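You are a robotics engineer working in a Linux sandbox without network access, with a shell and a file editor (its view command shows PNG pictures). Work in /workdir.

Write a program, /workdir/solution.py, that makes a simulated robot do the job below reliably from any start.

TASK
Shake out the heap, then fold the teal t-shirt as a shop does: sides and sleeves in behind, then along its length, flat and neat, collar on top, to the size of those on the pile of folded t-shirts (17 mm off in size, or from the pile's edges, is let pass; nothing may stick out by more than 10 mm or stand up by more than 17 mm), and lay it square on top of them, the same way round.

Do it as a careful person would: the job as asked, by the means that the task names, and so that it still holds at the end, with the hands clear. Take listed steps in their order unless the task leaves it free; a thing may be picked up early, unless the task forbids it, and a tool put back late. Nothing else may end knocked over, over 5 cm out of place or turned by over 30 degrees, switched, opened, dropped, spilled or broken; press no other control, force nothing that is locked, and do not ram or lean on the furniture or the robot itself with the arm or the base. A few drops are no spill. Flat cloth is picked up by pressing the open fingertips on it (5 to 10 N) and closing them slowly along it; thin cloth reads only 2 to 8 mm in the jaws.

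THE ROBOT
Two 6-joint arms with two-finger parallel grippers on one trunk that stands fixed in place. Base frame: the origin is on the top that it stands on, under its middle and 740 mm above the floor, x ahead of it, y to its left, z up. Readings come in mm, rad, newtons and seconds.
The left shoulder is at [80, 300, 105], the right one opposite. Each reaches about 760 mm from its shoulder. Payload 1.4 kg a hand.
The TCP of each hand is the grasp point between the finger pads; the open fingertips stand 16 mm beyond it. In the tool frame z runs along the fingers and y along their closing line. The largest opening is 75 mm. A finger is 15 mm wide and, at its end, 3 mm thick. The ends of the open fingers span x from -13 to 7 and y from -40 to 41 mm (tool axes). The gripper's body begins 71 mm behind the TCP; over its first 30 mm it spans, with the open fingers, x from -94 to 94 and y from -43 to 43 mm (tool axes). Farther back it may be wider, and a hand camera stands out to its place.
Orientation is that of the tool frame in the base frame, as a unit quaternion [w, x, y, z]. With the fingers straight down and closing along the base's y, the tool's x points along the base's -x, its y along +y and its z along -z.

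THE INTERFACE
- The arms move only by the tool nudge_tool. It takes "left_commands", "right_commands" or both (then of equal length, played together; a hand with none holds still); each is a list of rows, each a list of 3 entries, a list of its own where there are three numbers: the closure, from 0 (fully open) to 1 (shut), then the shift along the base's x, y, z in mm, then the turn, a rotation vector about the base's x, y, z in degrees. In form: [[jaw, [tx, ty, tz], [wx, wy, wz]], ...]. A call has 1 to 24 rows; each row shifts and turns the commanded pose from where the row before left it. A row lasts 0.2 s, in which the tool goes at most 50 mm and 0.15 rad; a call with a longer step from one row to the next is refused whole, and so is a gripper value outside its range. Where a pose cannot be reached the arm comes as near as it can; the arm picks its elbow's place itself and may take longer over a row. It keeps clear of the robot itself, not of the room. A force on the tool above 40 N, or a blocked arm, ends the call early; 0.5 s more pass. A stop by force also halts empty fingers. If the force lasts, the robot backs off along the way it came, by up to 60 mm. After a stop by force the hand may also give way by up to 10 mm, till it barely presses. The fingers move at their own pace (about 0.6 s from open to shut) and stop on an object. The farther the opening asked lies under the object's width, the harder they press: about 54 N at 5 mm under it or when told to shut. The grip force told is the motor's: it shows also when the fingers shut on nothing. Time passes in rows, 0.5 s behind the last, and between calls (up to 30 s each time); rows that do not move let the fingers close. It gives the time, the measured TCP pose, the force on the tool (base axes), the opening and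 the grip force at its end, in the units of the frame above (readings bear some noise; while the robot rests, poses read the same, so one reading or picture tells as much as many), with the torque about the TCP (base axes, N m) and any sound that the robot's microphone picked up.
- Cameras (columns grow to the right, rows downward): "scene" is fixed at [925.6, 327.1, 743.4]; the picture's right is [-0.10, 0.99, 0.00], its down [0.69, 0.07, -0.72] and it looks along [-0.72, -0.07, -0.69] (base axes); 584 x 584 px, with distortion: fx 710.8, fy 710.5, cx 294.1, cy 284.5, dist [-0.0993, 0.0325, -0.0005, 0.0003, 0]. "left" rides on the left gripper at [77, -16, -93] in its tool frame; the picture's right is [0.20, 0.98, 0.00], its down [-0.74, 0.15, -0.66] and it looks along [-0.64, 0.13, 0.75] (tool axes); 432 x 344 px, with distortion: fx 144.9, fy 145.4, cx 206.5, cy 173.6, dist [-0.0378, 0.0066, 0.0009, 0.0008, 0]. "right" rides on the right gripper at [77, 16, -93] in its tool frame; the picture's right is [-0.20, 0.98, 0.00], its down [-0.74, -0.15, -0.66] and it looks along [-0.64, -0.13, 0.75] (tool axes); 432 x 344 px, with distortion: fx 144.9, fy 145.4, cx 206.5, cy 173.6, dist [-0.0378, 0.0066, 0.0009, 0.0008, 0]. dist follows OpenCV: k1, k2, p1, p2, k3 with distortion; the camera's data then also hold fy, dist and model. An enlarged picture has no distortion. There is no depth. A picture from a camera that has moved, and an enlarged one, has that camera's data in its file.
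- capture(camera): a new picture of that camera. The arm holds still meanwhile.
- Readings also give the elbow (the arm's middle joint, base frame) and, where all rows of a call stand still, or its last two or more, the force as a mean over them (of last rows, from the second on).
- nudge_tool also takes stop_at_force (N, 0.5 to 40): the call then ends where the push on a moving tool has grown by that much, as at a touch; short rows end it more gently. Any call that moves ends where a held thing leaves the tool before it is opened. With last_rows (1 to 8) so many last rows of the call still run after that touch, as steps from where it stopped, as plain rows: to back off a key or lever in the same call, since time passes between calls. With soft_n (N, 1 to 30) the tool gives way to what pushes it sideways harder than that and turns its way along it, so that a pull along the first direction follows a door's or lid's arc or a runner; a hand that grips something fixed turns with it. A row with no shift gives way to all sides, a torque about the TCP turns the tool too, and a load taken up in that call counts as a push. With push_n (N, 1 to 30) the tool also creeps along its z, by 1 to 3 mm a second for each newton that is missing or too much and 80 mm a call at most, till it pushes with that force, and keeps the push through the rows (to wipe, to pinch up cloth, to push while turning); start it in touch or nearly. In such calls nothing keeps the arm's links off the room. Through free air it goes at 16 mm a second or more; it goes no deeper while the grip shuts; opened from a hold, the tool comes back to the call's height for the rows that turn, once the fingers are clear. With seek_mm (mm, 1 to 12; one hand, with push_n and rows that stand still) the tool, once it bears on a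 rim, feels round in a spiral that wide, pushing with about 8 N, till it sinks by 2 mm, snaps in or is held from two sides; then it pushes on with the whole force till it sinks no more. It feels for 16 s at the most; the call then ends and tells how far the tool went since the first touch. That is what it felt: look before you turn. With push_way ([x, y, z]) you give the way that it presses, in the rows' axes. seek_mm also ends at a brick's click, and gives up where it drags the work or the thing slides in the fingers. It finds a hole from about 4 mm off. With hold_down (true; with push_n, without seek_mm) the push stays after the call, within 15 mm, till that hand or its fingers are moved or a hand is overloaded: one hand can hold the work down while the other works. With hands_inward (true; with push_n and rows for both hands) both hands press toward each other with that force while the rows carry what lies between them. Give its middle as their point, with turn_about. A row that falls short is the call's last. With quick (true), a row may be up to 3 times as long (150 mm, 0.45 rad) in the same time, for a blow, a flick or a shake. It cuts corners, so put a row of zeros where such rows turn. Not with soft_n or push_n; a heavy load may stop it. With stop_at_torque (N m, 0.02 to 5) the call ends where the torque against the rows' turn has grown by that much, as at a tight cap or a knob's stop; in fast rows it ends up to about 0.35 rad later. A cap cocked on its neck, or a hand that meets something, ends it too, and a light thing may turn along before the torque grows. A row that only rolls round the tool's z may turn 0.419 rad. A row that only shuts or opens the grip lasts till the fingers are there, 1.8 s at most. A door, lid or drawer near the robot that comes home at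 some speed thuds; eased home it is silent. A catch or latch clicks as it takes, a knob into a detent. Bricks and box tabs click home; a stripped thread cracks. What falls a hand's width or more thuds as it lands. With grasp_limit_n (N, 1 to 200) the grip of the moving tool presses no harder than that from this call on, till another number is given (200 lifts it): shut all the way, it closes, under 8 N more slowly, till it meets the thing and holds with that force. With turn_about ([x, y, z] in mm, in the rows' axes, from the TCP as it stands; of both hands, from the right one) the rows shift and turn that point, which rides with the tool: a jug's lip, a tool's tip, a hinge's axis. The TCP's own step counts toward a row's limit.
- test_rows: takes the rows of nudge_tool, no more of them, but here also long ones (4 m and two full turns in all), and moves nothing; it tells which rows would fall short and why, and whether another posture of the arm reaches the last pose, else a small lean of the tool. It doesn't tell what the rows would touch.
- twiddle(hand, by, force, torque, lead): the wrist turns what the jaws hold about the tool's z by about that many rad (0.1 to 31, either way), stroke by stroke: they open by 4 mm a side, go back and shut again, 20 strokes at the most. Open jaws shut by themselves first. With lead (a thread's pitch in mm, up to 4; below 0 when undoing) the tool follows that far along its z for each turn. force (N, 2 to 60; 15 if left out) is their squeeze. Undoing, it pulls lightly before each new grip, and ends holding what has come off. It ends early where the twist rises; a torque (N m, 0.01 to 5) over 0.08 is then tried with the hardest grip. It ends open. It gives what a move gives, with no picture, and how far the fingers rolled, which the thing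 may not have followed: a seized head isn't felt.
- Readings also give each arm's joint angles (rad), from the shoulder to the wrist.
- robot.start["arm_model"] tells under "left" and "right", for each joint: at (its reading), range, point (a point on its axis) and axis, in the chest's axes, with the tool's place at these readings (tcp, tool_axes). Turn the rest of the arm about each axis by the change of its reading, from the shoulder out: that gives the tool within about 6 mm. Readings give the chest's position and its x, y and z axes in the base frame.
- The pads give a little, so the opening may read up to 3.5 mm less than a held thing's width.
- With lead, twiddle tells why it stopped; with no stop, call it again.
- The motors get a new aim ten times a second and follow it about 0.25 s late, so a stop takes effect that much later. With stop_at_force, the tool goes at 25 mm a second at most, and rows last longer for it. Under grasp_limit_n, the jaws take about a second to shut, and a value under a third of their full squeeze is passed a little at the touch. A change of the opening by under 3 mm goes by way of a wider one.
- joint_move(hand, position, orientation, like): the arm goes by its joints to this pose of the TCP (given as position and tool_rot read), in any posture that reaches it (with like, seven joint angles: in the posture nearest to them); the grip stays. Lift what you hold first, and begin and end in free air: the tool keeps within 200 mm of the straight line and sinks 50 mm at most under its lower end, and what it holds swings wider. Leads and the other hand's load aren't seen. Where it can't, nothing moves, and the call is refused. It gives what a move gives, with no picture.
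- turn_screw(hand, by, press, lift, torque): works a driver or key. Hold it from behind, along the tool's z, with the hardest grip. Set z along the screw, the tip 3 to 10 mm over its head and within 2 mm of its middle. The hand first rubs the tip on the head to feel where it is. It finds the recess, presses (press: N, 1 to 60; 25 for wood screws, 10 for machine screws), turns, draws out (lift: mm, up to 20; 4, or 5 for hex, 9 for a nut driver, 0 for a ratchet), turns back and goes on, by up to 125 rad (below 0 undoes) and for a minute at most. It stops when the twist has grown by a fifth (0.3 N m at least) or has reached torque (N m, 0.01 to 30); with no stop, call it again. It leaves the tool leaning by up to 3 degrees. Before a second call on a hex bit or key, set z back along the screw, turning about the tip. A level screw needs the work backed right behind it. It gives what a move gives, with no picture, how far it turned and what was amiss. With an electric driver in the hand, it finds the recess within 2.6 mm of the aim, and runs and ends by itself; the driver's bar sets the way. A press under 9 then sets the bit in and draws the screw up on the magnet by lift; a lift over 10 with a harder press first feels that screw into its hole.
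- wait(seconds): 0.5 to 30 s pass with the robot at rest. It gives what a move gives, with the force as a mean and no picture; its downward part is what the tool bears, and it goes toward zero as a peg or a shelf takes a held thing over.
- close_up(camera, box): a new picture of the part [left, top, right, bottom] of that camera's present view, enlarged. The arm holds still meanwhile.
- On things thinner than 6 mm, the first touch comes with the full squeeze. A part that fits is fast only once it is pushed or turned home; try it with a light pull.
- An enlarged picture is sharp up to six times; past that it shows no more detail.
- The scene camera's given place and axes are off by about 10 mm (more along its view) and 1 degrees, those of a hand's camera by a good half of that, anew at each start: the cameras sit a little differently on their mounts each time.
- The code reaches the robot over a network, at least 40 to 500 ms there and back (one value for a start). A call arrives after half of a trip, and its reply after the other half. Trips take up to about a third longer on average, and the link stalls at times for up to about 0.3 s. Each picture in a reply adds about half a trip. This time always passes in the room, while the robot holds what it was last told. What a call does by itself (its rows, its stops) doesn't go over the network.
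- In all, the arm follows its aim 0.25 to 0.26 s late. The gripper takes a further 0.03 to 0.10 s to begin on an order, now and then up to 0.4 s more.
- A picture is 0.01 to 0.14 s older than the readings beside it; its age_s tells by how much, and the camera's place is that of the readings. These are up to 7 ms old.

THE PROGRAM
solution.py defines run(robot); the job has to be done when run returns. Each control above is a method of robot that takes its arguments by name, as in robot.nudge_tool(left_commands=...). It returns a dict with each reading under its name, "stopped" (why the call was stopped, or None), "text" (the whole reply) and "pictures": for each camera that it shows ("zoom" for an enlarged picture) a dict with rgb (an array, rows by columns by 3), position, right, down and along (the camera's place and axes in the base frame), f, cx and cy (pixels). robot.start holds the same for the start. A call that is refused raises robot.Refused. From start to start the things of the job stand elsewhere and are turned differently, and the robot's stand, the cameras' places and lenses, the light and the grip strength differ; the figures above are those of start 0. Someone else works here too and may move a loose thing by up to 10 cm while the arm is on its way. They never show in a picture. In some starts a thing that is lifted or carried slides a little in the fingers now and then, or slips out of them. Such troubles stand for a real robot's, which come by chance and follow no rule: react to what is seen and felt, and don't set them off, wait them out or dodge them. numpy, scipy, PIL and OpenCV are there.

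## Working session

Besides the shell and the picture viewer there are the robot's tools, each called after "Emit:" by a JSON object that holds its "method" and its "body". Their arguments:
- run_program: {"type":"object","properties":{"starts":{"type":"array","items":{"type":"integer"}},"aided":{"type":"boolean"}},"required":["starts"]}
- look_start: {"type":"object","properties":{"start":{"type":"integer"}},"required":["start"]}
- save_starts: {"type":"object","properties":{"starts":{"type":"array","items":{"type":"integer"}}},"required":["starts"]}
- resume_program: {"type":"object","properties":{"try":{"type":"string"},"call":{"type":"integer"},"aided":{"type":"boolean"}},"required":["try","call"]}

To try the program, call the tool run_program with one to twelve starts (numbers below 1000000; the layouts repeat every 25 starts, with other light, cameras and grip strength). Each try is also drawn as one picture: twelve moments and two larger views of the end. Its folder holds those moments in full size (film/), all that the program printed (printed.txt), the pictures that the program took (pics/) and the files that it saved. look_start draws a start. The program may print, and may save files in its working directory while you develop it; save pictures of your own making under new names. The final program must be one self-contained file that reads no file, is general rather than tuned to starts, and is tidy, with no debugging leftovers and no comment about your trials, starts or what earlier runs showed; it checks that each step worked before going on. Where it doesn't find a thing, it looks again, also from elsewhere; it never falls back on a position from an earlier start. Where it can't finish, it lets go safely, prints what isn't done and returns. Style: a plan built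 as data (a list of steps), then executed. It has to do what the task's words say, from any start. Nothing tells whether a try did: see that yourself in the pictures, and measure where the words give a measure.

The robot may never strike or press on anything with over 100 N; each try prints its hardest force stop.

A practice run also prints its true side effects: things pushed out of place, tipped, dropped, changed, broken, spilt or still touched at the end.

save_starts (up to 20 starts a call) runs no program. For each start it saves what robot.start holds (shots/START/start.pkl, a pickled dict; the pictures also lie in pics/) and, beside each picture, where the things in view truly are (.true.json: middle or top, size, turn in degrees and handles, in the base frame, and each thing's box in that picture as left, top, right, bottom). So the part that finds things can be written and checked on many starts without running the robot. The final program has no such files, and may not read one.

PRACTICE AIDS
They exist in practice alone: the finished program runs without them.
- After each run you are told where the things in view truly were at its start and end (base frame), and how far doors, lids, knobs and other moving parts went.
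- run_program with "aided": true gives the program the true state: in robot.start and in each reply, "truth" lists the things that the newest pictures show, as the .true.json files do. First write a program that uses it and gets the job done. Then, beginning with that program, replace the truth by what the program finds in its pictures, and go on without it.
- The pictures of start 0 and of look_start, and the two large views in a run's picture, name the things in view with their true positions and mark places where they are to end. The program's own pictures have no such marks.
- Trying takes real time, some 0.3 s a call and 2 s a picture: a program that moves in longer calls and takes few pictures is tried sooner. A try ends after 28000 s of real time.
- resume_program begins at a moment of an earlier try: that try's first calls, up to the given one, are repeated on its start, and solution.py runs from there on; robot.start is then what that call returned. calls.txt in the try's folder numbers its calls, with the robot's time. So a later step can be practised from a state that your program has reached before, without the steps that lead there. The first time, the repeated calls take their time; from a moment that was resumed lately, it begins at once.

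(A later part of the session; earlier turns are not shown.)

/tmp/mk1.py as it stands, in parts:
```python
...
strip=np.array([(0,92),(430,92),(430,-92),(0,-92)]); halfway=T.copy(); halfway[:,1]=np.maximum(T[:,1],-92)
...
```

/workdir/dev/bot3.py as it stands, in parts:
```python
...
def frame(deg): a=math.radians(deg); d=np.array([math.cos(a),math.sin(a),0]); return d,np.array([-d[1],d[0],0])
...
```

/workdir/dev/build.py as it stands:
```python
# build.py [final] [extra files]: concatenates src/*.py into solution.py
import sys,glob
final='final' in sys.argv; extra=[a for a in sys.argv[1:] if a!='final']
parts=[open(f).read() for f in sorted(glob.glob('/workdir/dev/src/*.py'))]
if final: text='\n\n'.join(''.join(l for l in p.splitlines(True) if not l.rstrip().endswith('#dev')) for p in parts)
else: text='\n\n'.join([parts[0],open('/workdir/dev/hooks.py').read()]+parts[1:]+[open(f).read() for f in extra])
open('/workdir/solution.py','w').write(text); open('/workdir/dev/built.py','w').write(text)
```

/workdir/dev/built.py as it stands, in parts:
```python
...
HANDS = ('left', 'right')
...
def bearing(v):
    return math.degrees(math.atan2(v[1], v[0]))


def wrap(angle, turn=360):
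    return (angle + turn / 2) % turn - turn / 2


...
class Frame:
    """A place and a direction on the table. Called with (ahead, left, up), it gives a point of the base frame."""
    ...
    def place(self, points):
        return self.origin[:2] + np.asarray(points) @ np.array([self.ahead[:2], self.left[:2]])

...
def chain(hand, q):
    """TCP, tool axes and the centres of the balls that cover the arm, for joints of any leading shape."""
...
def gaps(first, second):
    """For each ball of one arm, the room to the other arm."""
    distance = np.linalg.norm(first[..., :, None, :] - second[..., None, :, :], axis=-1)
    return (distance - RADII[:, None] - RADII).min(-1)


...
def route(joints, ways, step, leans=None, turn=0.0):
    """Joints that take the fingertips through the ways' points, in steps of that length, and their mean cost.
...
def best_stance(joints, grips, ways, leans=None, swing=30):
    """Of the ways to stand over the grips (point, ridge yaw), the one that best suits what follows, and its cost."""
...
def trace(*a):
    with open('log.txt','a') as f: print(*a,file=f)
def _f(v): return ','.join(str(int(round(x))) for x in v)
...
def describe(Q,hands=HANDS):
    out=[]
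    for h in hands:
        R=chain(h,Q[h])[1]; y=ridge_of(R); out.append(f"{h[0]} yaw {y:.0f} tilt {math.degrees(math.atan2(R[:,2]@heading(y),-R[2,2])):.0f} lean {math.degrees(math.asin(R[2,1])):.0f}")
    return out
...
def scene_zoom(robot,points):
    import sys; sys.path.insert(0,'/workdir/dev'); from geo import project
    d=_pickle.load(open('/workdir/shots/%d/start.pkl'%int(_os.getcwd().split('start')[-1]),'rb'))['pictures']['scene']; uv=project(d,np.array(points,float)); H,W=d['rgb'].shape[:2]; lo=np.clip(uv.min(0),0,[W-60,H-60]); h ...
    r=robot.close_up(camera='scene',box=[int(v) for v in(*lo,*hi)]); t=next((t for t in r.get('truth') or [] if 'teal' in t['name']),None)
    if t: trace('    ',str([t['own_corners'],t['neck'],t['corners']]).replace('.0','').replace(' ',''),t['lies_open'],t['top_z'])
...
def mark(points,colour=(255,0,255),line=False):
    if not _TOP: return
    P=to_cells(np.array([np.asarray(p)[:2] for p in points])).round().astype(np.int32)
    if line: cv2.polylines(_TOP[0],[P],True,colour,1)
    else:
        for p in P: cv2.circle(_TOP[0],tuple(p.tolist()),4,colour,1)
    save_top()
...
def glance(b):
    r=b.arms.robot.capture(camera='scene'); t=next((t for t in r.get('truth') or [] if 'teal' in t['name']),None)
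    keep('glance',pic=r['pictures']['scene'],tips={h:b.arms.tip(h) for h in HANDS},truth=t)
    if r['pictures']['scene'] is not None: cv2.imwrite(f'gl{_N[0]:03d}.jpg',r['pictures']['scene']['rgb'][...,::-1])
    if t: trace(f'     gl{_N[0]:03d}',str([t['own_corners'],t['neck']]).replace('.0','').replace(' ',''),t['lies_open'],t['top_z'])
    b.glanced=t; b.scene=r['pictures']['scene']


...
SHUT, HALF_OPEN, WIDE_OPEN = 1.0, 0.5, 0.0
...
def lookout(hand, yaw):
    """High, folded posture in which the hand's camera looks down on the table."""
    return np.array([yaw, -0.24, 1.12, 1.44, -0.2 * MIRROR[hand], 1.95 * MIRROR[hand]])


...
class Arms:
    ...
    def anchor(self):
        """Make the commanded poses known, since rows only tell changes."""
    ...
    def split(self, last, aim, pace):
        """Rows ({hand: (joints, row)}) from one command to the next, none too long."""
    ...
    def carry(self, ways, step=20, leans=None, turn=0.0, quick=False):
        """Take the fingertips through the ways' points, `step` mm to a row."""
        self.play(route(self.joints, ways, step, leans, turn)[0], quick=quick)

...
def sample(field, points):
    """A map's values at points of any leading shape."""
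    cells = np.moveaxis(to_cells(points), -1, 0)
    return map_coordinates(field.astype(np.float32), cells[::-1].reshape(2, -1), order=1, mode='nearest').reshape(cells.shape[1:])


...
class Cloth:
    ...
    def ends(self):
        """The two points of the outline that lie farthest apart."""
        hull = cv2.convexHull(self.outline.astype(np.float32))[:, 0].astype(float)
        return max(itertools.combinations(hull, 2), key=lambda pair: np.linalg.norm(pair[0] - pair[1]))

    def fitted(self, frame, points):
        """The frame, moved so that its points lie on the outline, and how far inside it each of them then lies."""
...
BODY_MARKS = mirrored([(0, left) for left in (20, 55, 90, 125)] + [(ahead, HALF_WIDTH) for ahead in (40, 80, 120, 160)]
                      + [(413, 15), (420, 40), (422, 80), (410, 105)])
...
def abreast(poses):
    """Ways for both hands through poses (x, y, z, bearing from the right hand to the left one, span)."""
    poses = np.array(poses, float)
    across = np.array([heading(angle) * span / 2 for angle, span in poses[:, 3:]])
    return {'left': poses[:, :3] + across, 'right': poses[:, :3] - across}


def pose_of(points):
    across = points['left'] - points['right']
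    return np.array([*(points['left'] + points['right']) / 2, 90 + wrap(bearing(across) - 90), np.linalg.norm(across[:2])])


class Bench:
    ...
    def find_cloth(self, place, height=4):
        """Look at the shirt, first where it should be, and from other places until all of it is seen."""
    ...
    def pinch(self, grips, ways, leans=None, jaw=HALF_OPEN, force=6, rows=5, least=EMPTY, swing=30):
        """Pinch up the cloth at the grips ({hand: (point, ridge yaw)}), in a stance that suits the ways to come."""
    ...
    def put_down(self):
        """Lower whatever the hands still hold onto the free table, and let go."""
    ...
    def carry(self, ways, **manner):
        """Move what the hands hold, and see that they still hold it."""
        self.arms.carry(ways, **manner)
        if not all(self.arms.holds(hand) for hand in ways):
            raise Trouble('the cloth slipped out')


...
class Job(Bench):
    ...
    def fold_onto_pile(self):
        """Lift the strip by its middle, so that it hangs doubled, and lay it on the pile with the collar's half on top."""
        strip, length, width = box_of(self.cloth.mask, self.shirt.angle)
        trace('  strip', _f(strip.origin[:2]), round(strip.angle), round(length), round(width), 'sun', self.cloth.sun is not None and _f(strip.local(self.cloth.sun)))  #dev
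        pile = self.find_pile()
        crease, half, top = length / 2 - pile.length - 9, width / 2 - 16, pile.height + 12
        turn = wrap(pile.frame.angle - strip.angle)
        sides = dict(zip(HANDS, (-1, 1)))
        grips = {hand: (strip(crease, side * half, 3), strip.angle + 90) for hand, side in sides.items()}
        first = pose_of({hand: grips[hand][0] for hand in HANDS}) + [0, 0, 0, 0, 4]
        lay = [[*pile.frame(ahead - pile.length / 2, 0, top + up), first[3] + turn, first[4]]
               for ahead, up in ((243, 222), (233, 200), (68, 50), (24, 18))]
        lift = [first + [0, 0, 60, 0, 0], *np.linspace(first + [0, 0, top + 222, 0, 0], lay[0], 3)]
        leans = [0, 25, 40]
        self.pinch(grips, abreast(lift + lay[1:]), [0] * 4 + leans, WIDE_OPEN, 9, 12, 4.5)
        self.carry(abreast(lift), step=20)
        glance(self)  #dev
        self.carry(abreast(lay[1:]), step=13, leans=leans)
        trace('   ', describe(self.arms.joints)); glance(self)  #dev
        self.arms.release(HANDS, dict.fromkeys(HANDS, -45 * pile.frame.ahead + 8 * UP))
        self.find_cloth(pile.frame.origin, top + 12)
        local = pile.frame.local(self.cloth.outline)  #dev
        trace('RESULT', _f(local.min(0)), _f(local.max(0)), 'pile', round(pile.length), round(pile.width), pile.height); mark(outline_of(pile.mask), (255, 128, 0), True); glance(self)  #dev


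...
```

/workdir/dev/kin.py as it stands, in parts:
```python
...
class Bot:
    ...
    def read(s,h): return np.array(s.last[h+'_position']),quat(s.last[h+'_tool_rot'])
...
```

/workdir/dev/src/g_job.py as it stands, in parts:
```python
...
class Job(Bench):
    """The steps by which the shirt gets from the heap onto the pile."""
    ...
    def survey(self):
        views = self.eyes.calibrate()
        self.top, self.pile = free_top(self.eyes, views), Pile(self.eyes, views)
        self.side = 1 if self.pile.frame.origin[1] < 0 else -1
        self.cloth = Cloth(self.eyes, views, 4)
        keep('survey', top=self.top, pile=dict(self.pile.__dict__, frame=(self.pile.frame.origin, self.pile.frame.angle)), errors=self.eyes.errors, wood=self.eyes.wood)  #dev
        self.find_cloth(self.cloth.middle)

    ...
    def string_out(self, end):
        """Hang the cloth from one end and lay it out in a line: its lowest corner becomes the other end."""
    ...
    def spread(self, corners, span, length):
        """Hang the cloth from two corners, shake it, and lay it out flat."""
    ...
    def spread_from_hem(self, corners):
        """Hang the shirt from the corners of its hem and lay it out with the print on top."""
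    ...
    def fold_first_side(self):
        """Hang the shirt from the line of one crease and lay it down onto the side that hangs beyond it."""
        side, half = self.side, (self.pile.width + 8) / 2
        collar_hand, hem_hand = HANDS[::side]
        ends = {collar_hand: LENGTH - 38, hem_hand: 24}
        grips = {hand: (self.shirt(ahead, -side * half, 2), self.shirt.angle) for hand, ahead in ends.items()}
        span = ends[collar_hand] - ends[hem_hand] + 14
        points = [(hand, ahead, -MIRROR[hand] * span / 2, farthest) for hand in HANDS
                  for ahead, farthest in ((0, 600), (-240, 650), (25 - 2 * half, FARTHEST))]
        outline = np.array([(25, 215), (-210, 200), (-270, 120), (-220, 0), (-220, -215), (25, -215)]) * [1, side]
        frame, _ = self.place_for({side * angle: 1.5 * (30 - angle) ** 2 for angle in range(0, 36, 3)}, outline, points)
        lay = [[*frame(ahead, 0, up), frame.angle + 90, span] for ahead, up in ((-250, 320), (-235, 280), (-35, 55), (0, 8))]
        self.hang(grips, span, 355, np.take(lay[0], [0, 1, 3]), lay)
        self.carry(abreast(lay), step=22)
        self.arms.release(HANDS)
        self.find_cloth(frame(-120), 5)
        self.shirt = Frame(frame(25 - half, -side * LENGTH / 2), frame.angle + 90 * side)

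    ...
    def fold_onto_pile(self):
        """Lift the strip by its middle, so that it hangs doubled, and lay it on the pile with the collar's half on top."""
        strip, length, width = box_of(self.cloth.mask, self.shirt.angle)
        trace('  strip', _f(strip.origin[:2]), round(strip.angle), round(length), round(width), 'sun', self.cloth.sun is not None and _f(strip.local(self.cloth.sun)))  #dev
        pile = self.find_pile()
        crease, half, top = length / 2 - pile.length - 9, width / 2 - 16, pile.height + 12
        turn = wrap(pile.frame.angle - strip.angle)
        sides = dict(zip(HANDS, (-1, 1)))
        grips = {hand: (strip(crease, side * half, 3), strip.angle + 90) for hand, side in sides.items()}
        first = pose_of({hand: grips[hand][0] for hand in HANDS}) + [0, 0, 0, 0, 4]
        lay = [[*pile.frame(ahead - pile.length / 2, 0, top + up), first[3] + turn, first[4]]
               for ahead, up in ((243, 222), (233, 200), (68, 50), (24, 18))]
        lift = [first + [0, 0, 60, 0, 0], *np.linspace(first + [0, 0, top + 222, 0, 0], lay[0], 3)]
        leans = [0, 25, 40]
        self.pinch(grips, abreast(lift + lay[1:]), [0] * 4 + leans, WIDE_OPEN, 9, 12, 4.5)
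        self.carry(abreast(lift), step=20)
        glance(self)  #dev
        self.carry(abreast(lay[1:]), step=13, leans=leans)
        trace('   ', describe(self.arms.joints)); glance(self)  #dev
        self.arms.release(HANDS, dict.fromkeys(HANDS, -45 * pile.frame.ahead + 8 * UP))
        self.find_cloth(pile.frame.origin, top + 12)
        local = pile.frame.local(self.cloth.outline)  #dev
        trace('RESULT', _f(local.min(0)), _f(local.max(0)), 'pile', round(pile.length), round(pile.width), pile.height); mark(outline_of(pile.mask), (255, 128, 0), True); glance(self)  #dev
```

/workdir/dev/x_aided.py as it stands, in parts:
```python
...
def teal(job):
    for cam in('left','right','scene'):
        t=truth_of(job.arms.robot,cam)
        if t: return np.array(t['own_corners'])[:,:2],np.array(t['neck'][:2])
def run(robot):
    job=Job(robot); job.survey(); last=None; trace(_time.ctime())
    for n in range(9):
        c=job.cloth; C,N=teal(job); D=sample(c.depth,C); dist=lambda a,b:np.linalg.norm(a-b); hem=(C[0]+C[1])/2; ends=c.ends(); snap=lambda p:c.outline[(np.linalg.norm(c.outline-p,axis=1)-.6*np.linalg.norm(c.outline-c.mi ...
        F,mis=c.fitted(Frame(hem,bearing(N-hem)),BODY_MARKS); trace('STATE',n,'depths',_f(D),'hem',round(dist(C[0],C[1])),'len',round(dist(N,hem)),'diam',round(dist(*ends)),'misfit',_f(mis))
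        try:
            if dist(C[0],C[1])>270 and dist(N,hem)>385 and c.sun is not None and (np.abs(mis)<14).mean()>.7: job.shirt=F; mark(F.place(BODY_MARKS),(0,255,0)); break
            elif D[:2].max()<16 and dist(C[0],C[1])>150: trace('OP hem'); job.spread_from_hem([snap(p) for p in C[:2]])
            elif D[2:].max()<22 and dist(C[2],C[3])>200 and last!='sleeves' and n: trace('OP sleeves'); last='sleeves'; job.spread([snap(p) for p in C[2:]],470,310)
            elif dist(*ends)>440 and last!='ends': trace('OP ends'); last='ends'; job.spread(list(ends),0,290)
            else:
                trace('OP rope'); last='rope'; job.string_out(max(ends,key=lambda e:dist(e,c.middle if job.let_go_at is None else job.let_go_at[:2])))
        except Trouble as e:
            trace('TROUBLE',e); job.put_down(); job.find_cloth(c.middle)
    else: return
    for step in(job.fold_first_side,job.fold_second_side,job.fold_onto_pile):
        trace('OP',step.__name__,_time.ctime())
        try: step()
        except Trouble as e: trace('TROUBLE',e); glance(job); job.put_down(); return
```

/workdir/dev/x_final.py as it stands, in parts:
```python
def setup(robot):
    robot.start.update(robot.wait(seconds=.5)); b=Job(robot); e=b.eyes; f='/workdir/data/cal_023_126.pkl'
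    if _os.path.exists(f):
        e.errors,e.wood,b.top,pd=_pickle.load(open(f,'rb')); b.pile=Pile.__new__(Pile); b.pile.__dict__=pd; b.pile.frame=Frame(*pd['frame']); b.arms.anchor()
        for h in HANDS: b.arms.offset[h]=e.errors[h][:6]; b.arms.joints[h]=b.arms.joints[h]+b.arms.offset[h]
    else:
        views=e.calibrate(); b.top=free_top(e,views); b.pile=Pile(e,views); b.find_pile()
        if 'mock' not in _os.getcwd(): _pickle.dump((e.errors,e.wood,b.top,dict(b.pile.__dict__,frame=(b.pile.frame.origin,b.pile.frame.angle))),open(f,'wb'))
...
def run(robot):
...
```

View /workdir/dev/m1.png

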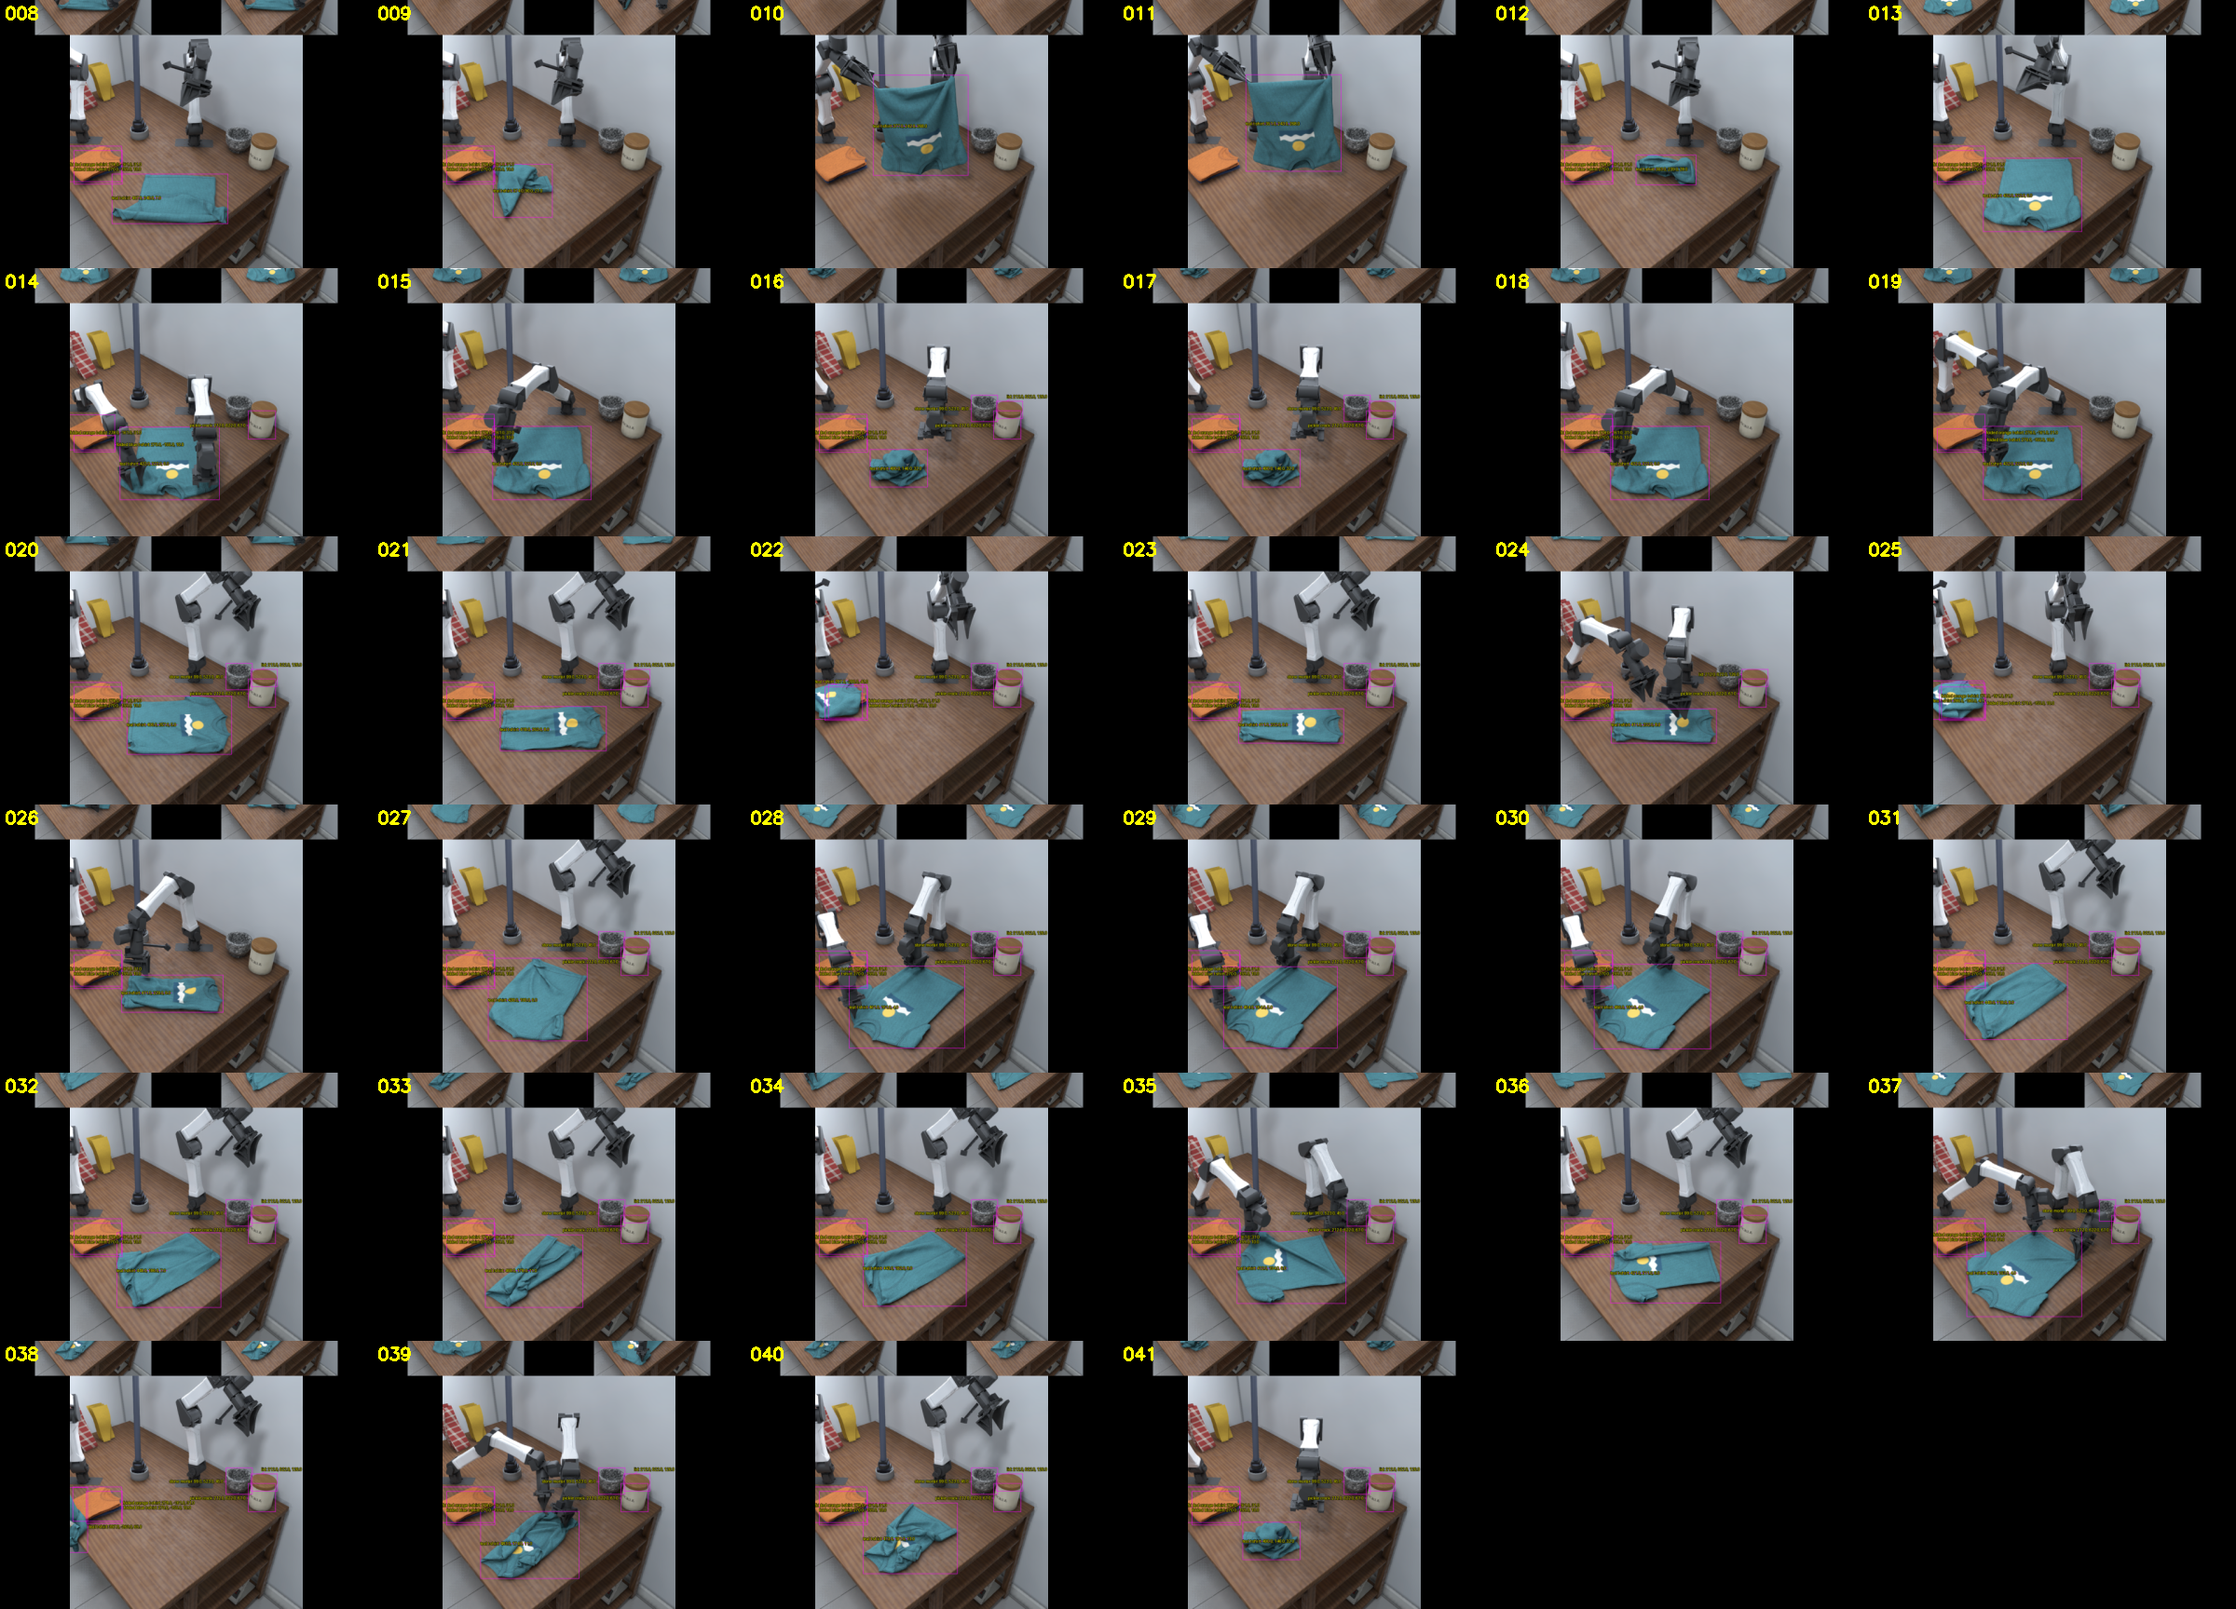

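```bash
cd /workdir/dev; python - <<'E'
p='src/g_job.py'; s=open(p).read()
s=s.replace("crease, half, top = length / 2 - pile.length - 9, width / 2 - 16, pile.height + 12","crease, half, top = length / 2 - pile.length + 4, width / 2 - 32, pile.height + 16")
open(p,'w').write(s)
E
python build.py x_final.py; cat > /tmp/st.py <<'E'
import sys; sys.path.insert(0,'/workdir/dev')
from built import *
J={h:lookout(h,0) for h in HANDS}
for S in (Frame((412,204),91),Frame((420,170),110),Frame((400,170),125),Frame((400,170),140)):
  for half in(76,60,50):
    for swing in (30,100):
      sides=dict(zip(HANDS,(-1,1))); grips={h:(S(-3,s*half,3),S.angle+90) for h,s in sides.items()}
      first=pose_of({h:grips[h][0] for h in HANDS}); P=Frame((273,-169),134); top=40; turn=wrap(P.angle-S.angle)
      lay=[[*P(a-109,0,top+up),first[3]+turn,first[4]] for a,up in ((243, 222), (233, 200), (68, 50), (24, 18))]
      lift=[first + [0, 0, 60, 0, 0], *np.linspace(first + [0, 0, top + 222, 0, 0], lay[0], 3)]
      Q,c=best_stance(J,grips,abreast(lift+lay[1:]),[0]*4+[0,25,40],swing); st,c2=route(Q,abreast(lift+lay[1:]),30,[0]*4+[0,25,40])
      print(S.angle,half,swing,round(c),describe(Q),round(gaps(*[chain(h,Q[h])[2] for h in HANDS]).min()),'end',describe(st[-1]),round(min(gaps(*[chain(h,q[h])[2] for h in HANDS]).min() for q in st)))
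E
python /tmp/st.py
```

```text
91 76 30 430 ['l yaw 2 tilt 22 lean -0', 'r yaw 9 tilt 43 lean -0'] 17 end ['l yaw 62 tilt -17 lean -11', 'r yaw 2 tilt 35 lean -39'] 25
91 76 100 528 ['l yaw 4 tilt 24 lean -1', 'r yaw 2 tilt 43 lean 1'] 16 end ['l yaw 58 tilt 4 lean -19', 'r yaw -18 tilt 62 lean -21'] 23
91 60 30 559 ['l yaw 38 tilt 33 lean -0', 'r yaw 1 tilt 54 lean 0'] 28 end ['l yaw 61 tilt -8 lean -14', 'r yaw -12 tilt 65 lean -23'] 28
91 60 100 642 ['l yaw 2 tilt 23 lean -1', 'r yaw -178 tilt -35 lean -1'] 20 end ['l yaw 48 tilt 2 lean -24', 'r yaw 146 tilt -38 lean -2'] 15
91 50 30 400 ['l yaw -0 tilt 7 lean -0', 'r yaw 19 tilt 74 lean 0'] 29 end ['l yaw 61 tilt -16 lean -11', 'r yaw 80 tilt 4 lean -47'] 29
91 50 100 777 ['l yaw 5 tilt 13 lean -0', 'r yaw 13 tilt 78 lean 0'] 26 end ['l yaw 61 tilt -15 lean -11', 'r yaw 79 tilt 5 lean -47'] 27
110 76 30 169 ['l yaw 21 tilt 9 lean -0', 'r yaw 21 tilt 47 lean 0'] 30 end ['l yaw 65 tilt -19 lean -8', 'r yaw 20 tilt 15 lean -31'] 24
110 76 100 149 ['l yaw 20 tilt 21 lean 0', 'r yaw 20 tilt 54 lean -0'] 30 end ['l yaw 61 tilt -5 lean -15', 'r yaw -14 tilt 50 lean -15'] 28
110 60 30 129 ['l yaw 20 tilt 1 lean 0', 'r yaw 20 tilt 56 lean -0'] 30 end ['l yaw 54 tilt -11 lean -17', 'r yaw -11 tilt 62 lean -24'] 29
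110 60 100 157 ['l yaw 20 tilt 7 lean 0', 'r yaw 20 tilt 62 lean -0'] 30 end ['l yaw 54 tilt -5 lean -17', 'r yaw -12 tilt 65 lean -23'] 29
110 50 30 226 ['l yaw 22 tilt -4 lean 0', 'r yaw 20 tilt 60 lean -0'] 30 end ['l yaw 53 tilt -14 lean -15', 'r yaw -6 tilt 63 lean -24'] 30
110 50 100 228 ['l yaw 20 tilt -4 lean -0', 'r yaw 20 tilt 61 lean 0'] 30 end ['l yaw 53 tilt -14 lean -15', 'r yaw -5 tilt 63 lean -25'] 30
125 76 30 54 ['l yaw 35 tilt -9 lean -0', 'r yaw 35 tilt 35 lean -0'] 41 end ['l yaw 47 tilt -12 lean -17', 'r yaw 43 tilt 39 lean 33'] 29
125 76 100 55 ['l yaw 35 tilt -9 lean -0', 'r yaw 35 tilt 35 lean -0'] 41 end ['l yaw 47 tilt -11 lean -17', 'r yaw 43 tilt 39 lean 33'] 29
125 60 30 157 ['l yaw 36 tilt -12 lean 0', 'r yaw 35 tilt 42 lean -0'] 30 end ['l yaw 51 tilt -20 lean -14', 'r yaw 39 tilt 35 lean -11'] 28
125 60 100 97 ['l yaw 35 tilt -8 lean 0', 'r yaw 35 tilt 47 lean -0'] 30 end ['l yaw 48 tilt -13 lean -16', 'r yaw 39 tilt 43 lean 5'] 28
125 50 30 56 ['l yaw 36 tilt -14 lean -0', 'r yaw 35 tilt 49 lean -0'] 30 end ['l yaw 49 tilt -18 lean -15', 'r yaw 40 tilt 49 lean 16'] 29
125 50 100 660 ['l yaw -136 tilt -6 lean -0', 'r yaw 36 tilt 72 lean -0'] 29 end ['l yaw -112 tilt 43 lean 3', 'r yaw -7 tilt 68 lean -27'] 27
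140 76 30 46 ['l yaw 50 tilt -15 lean -0', 'r yaw 50 tilt 35 lean -0'] 54 end ['l yaw 48 tilt -17 lean -16', 'r yaw 42 tilt 37 lean 28'] 29
140 76 100 46 ['l yaw 50 tilt -15 lean -0', 'r yaw 50 tilt 35 lean -0'] 54 end ['l yaw 48 tilt -17 lean -16', 'r yaw 42 tilt 37 lean 28'] 29
140 60 30 32 ['l yaw 50 tilt -19 lean 0', 'r yaw 50 tilt 34 lean -0'] 30 end ['l yaw 49 tilt -21 lean -15', 'r yaw 43 tilt 39 lean 33'] 30
140 60 100 33 ['l yaw 50 tilt -17 lean 0', 'r yaw 50 tilt 36 lean -0'] 30 end ['l yaw 48 tilt -19 lean -15', 'r yaw 43 tilt 41 lean 34'] 30
140 50 30 59 ['l yaw 53 tilt -25 lean 0', 'r yaw 50 tilt 36 lean -0'] 30 end ['l yaw 53 tilt -28 lean -12', 'r yaw 43 tilt 40 lean 34'] 30
140 50 100 67 ['l yaw 50 tilt -13 lean 0', 'r yaw 50 tilt 50 lean -0'] 30 end ['l yaw 48 tilt -15 lean -16', 'r yaw 42 tilt 54 lean 33'] 29
```

```bash
cd /workdir/dev; python - <<'E'
p='src/g_job.py'; s=open(p).read()
s=s.replace("crease, half, top = length / 2 - pile.length + 4, width / 2 - 32, pile.height + 16","crease, half, top = length / 2 - pile.length + 4, width / 2 - INSET[0], pile.height + 16")
s=s.replace("{side * angle: 1.5 * (30 - angle) ** 2 for angle in range(0, 36, 3)}","{side * angle: 1.0 * (45 - angle) ** 2 for angle in range(0, 46, 3)}")
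s=s.replace("self.pinch(grips, abreast(lift + lay[1:]), [0] * 4 + leans, WIDE_OPEN, 9, 12, 4.5)","self.pinch(grips, abreast(lift + lay[1:]), [0] * 4 + leans, WIDE_OPEN, 9, 12, 4.5, 60)")
s=s.replace("        self.carry(abreast(lift), step=20)\n        glance(self)  #dev","        self.carry(abreast(lift[:2]), step=20)\n        scene_zoom(self.arms.robot, [strip(i, j, z) for i in (-150, 150) for j in (-170, 170) for z in (0, 300)])  #dev\n        self.carry(abreast(lift[2:]), step=20)\n        glance(self)  #dev")
open(p,'w').write(s)
s=open('x_aided.py').read()
s=s[:s.index('def run(robot):')]+'''INSET=[32]
def run(robot):
    try: go(robot)
    except Exception:
        import traceback; trace('CRASH',traceback.format_exc())
def go(robot):
    t0=_time.time(); start=int(_os.getcwd().split('start')[-1]); INSET[0]=(32,42)[start%2]
    job=Job(robot); job.survey(); last=None; trace(_time.ctime(),'pile',_f(job.pile.frame.origin),round(job.pile.frame.angle),round(job.pile.length),round(job.pile.width),job.pile.height)
    for n in range(12):
        c=job.cloth; C,N=teal(job); D=sample(c.depth,C); dist=lambda a,b:np.linalg.norm(a-b); hem=(C[0]+C[1])/2; ends=c.ends(); snap=lambda p:c.outline[(np.linalg.norm(c.outline-p,axis=1)-.6*np.linalg.norm(c.outline-c.middle,axis=1)).argmin()]
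        F,mis=c.fitted(Frame(hem,bearing(N-hem)),BODY_MARKS); trace('STATE',n,'min',round((_time.time()-t0)/60),'depths',_f(D),'hem',round(dist(C[0],C[1])),'len',round(dist(N,hem)),'diam',round(dist(*ends)),'misfit',_f(mis))
        if _time.time()-t0>50*60: return
        try:
            if dist(C[0],C[1])>270 and dist(N,hem)>385 and c.sun is not None and (np.abs(mis)<14).mean()>.7:
                job.shirt=F; mark(F.place(BODY_MARKS),(0,255,0)); last='fold'
                for step in(job.fold_first_side,job.fold_second_side,job.fold_onto_pile): trace('OP',step.__name__,round((_time.time()-t0)/60)); step()
                scene_zoom(robot,[job.pile.frame(i,j,z) for i in(-140,140) for j in(-130,130) for z in(0,90)]); trace('END',round((_time.time()-t0)/60)); return
            elif _time.time()-t0>42*60: return
            elif D[:2].max()<16 and dist(C[0],C[1])>150: trace('OP hem'); job.spread_from_hem([snap(p) for p in C[:2]])
            elif D[2:].max()<22 and dist(C[2],C[3])>200 and last!='sleeves' and n: trace('OP sleeves'); last='sleeves'; job.spread([snap(p) for p in C[2:]],470,310)
            elif dist(*ends)>440 and last!='ends': trace('OP ends'); last='ends'; job.spread(list(ends),0,290)
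            else:
                trace('OP rope'); last='rope'; job.string_out(max(ends,key=lambda e:dist(e,c.middle if job.let_go_at is None else job.let_go_at[:2])))
        except Trouble as e:
            trace('TROUBLE',e); glance(job)
            for k in range(3):
                try: job.arms.anchor(); job.put_down(); job.find_cloth(c.middle); break
                except Trouble as e: trace('TROUBLE again',e)
'''
open('x_aided.py','w').write(s)
E
python build.py x_aided.py; python -W ignore /tmp/mk1.py P a; grep -v '^  [a-z_]*\.[a-z]* t=' /tmp/mock_start8/log.txt | cut -c1-200 | tail -22
```

```text
mock ok 44 s, robot 318 s, least gap 17
SEEN k009 area 117040 mid 392,210 sun None 
STATE 3 min 0 depths -1,-2,0,-2 hem 302 len 300 diam 466 misfit 0,0,0,0,2,2,0,0,-76,-78,-80,-73,0,0,0,0,2,0,0,0,-76,-78,-80,-74
OP hem
  stance 52 ['l yaw 90 tilt 5 lean 0', 'r yaw 90 tilt 35 lean 0']
  place 240,190 180 cost 541
SEEN k011 area 146112 mid 420,210 sun 500,210 
STATE 4 min 0 depths 0,0,0,-2 hem 302 len 412 diam 502 misfit 2,2,2,2,2,2,0,0,3,4,0,2,2,2,2,2,0,2,2,0,4,4,1,3
OP fold_first_side 0
  place 460,130 42 cost 288
  stance 510 ['l yaw 0 tilt 31 lean -0', 'r yaw 5 tilt 68 lean -0']
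SEEN k013 area 111620 mid 376,158 sun 387,251 
OP fold_second_side 1
  half 489,-29 110 0,0,0,0,0,1,-1,-1,1,1,-1,1,2,2,3,3,2,-1,3,3 sun 298,1
  stance 8 ['l yaw 110 tilt 5 lean 0', 'r yaw 110 tilt 35 lean -0']
SEEN k015 area 79104 mid 416,172 sun 387,252 
OP fold_onto_pile 1
  strip 416,172 110 431 185 sun 85,0
  stance 146 ['l yaw 20 tilt 7 lean 0', 'r yaw 20 tilt 62 lean -0']
    ['l yaw 52 tilt 0 lean -18', 'r yaw -9 tilt 68 lean -26']
SEEN k018 area 25664 mid 275,-149 sun 274,-149 
RESULT -71,-85 95,73 pile 218 176 32
END 1
```

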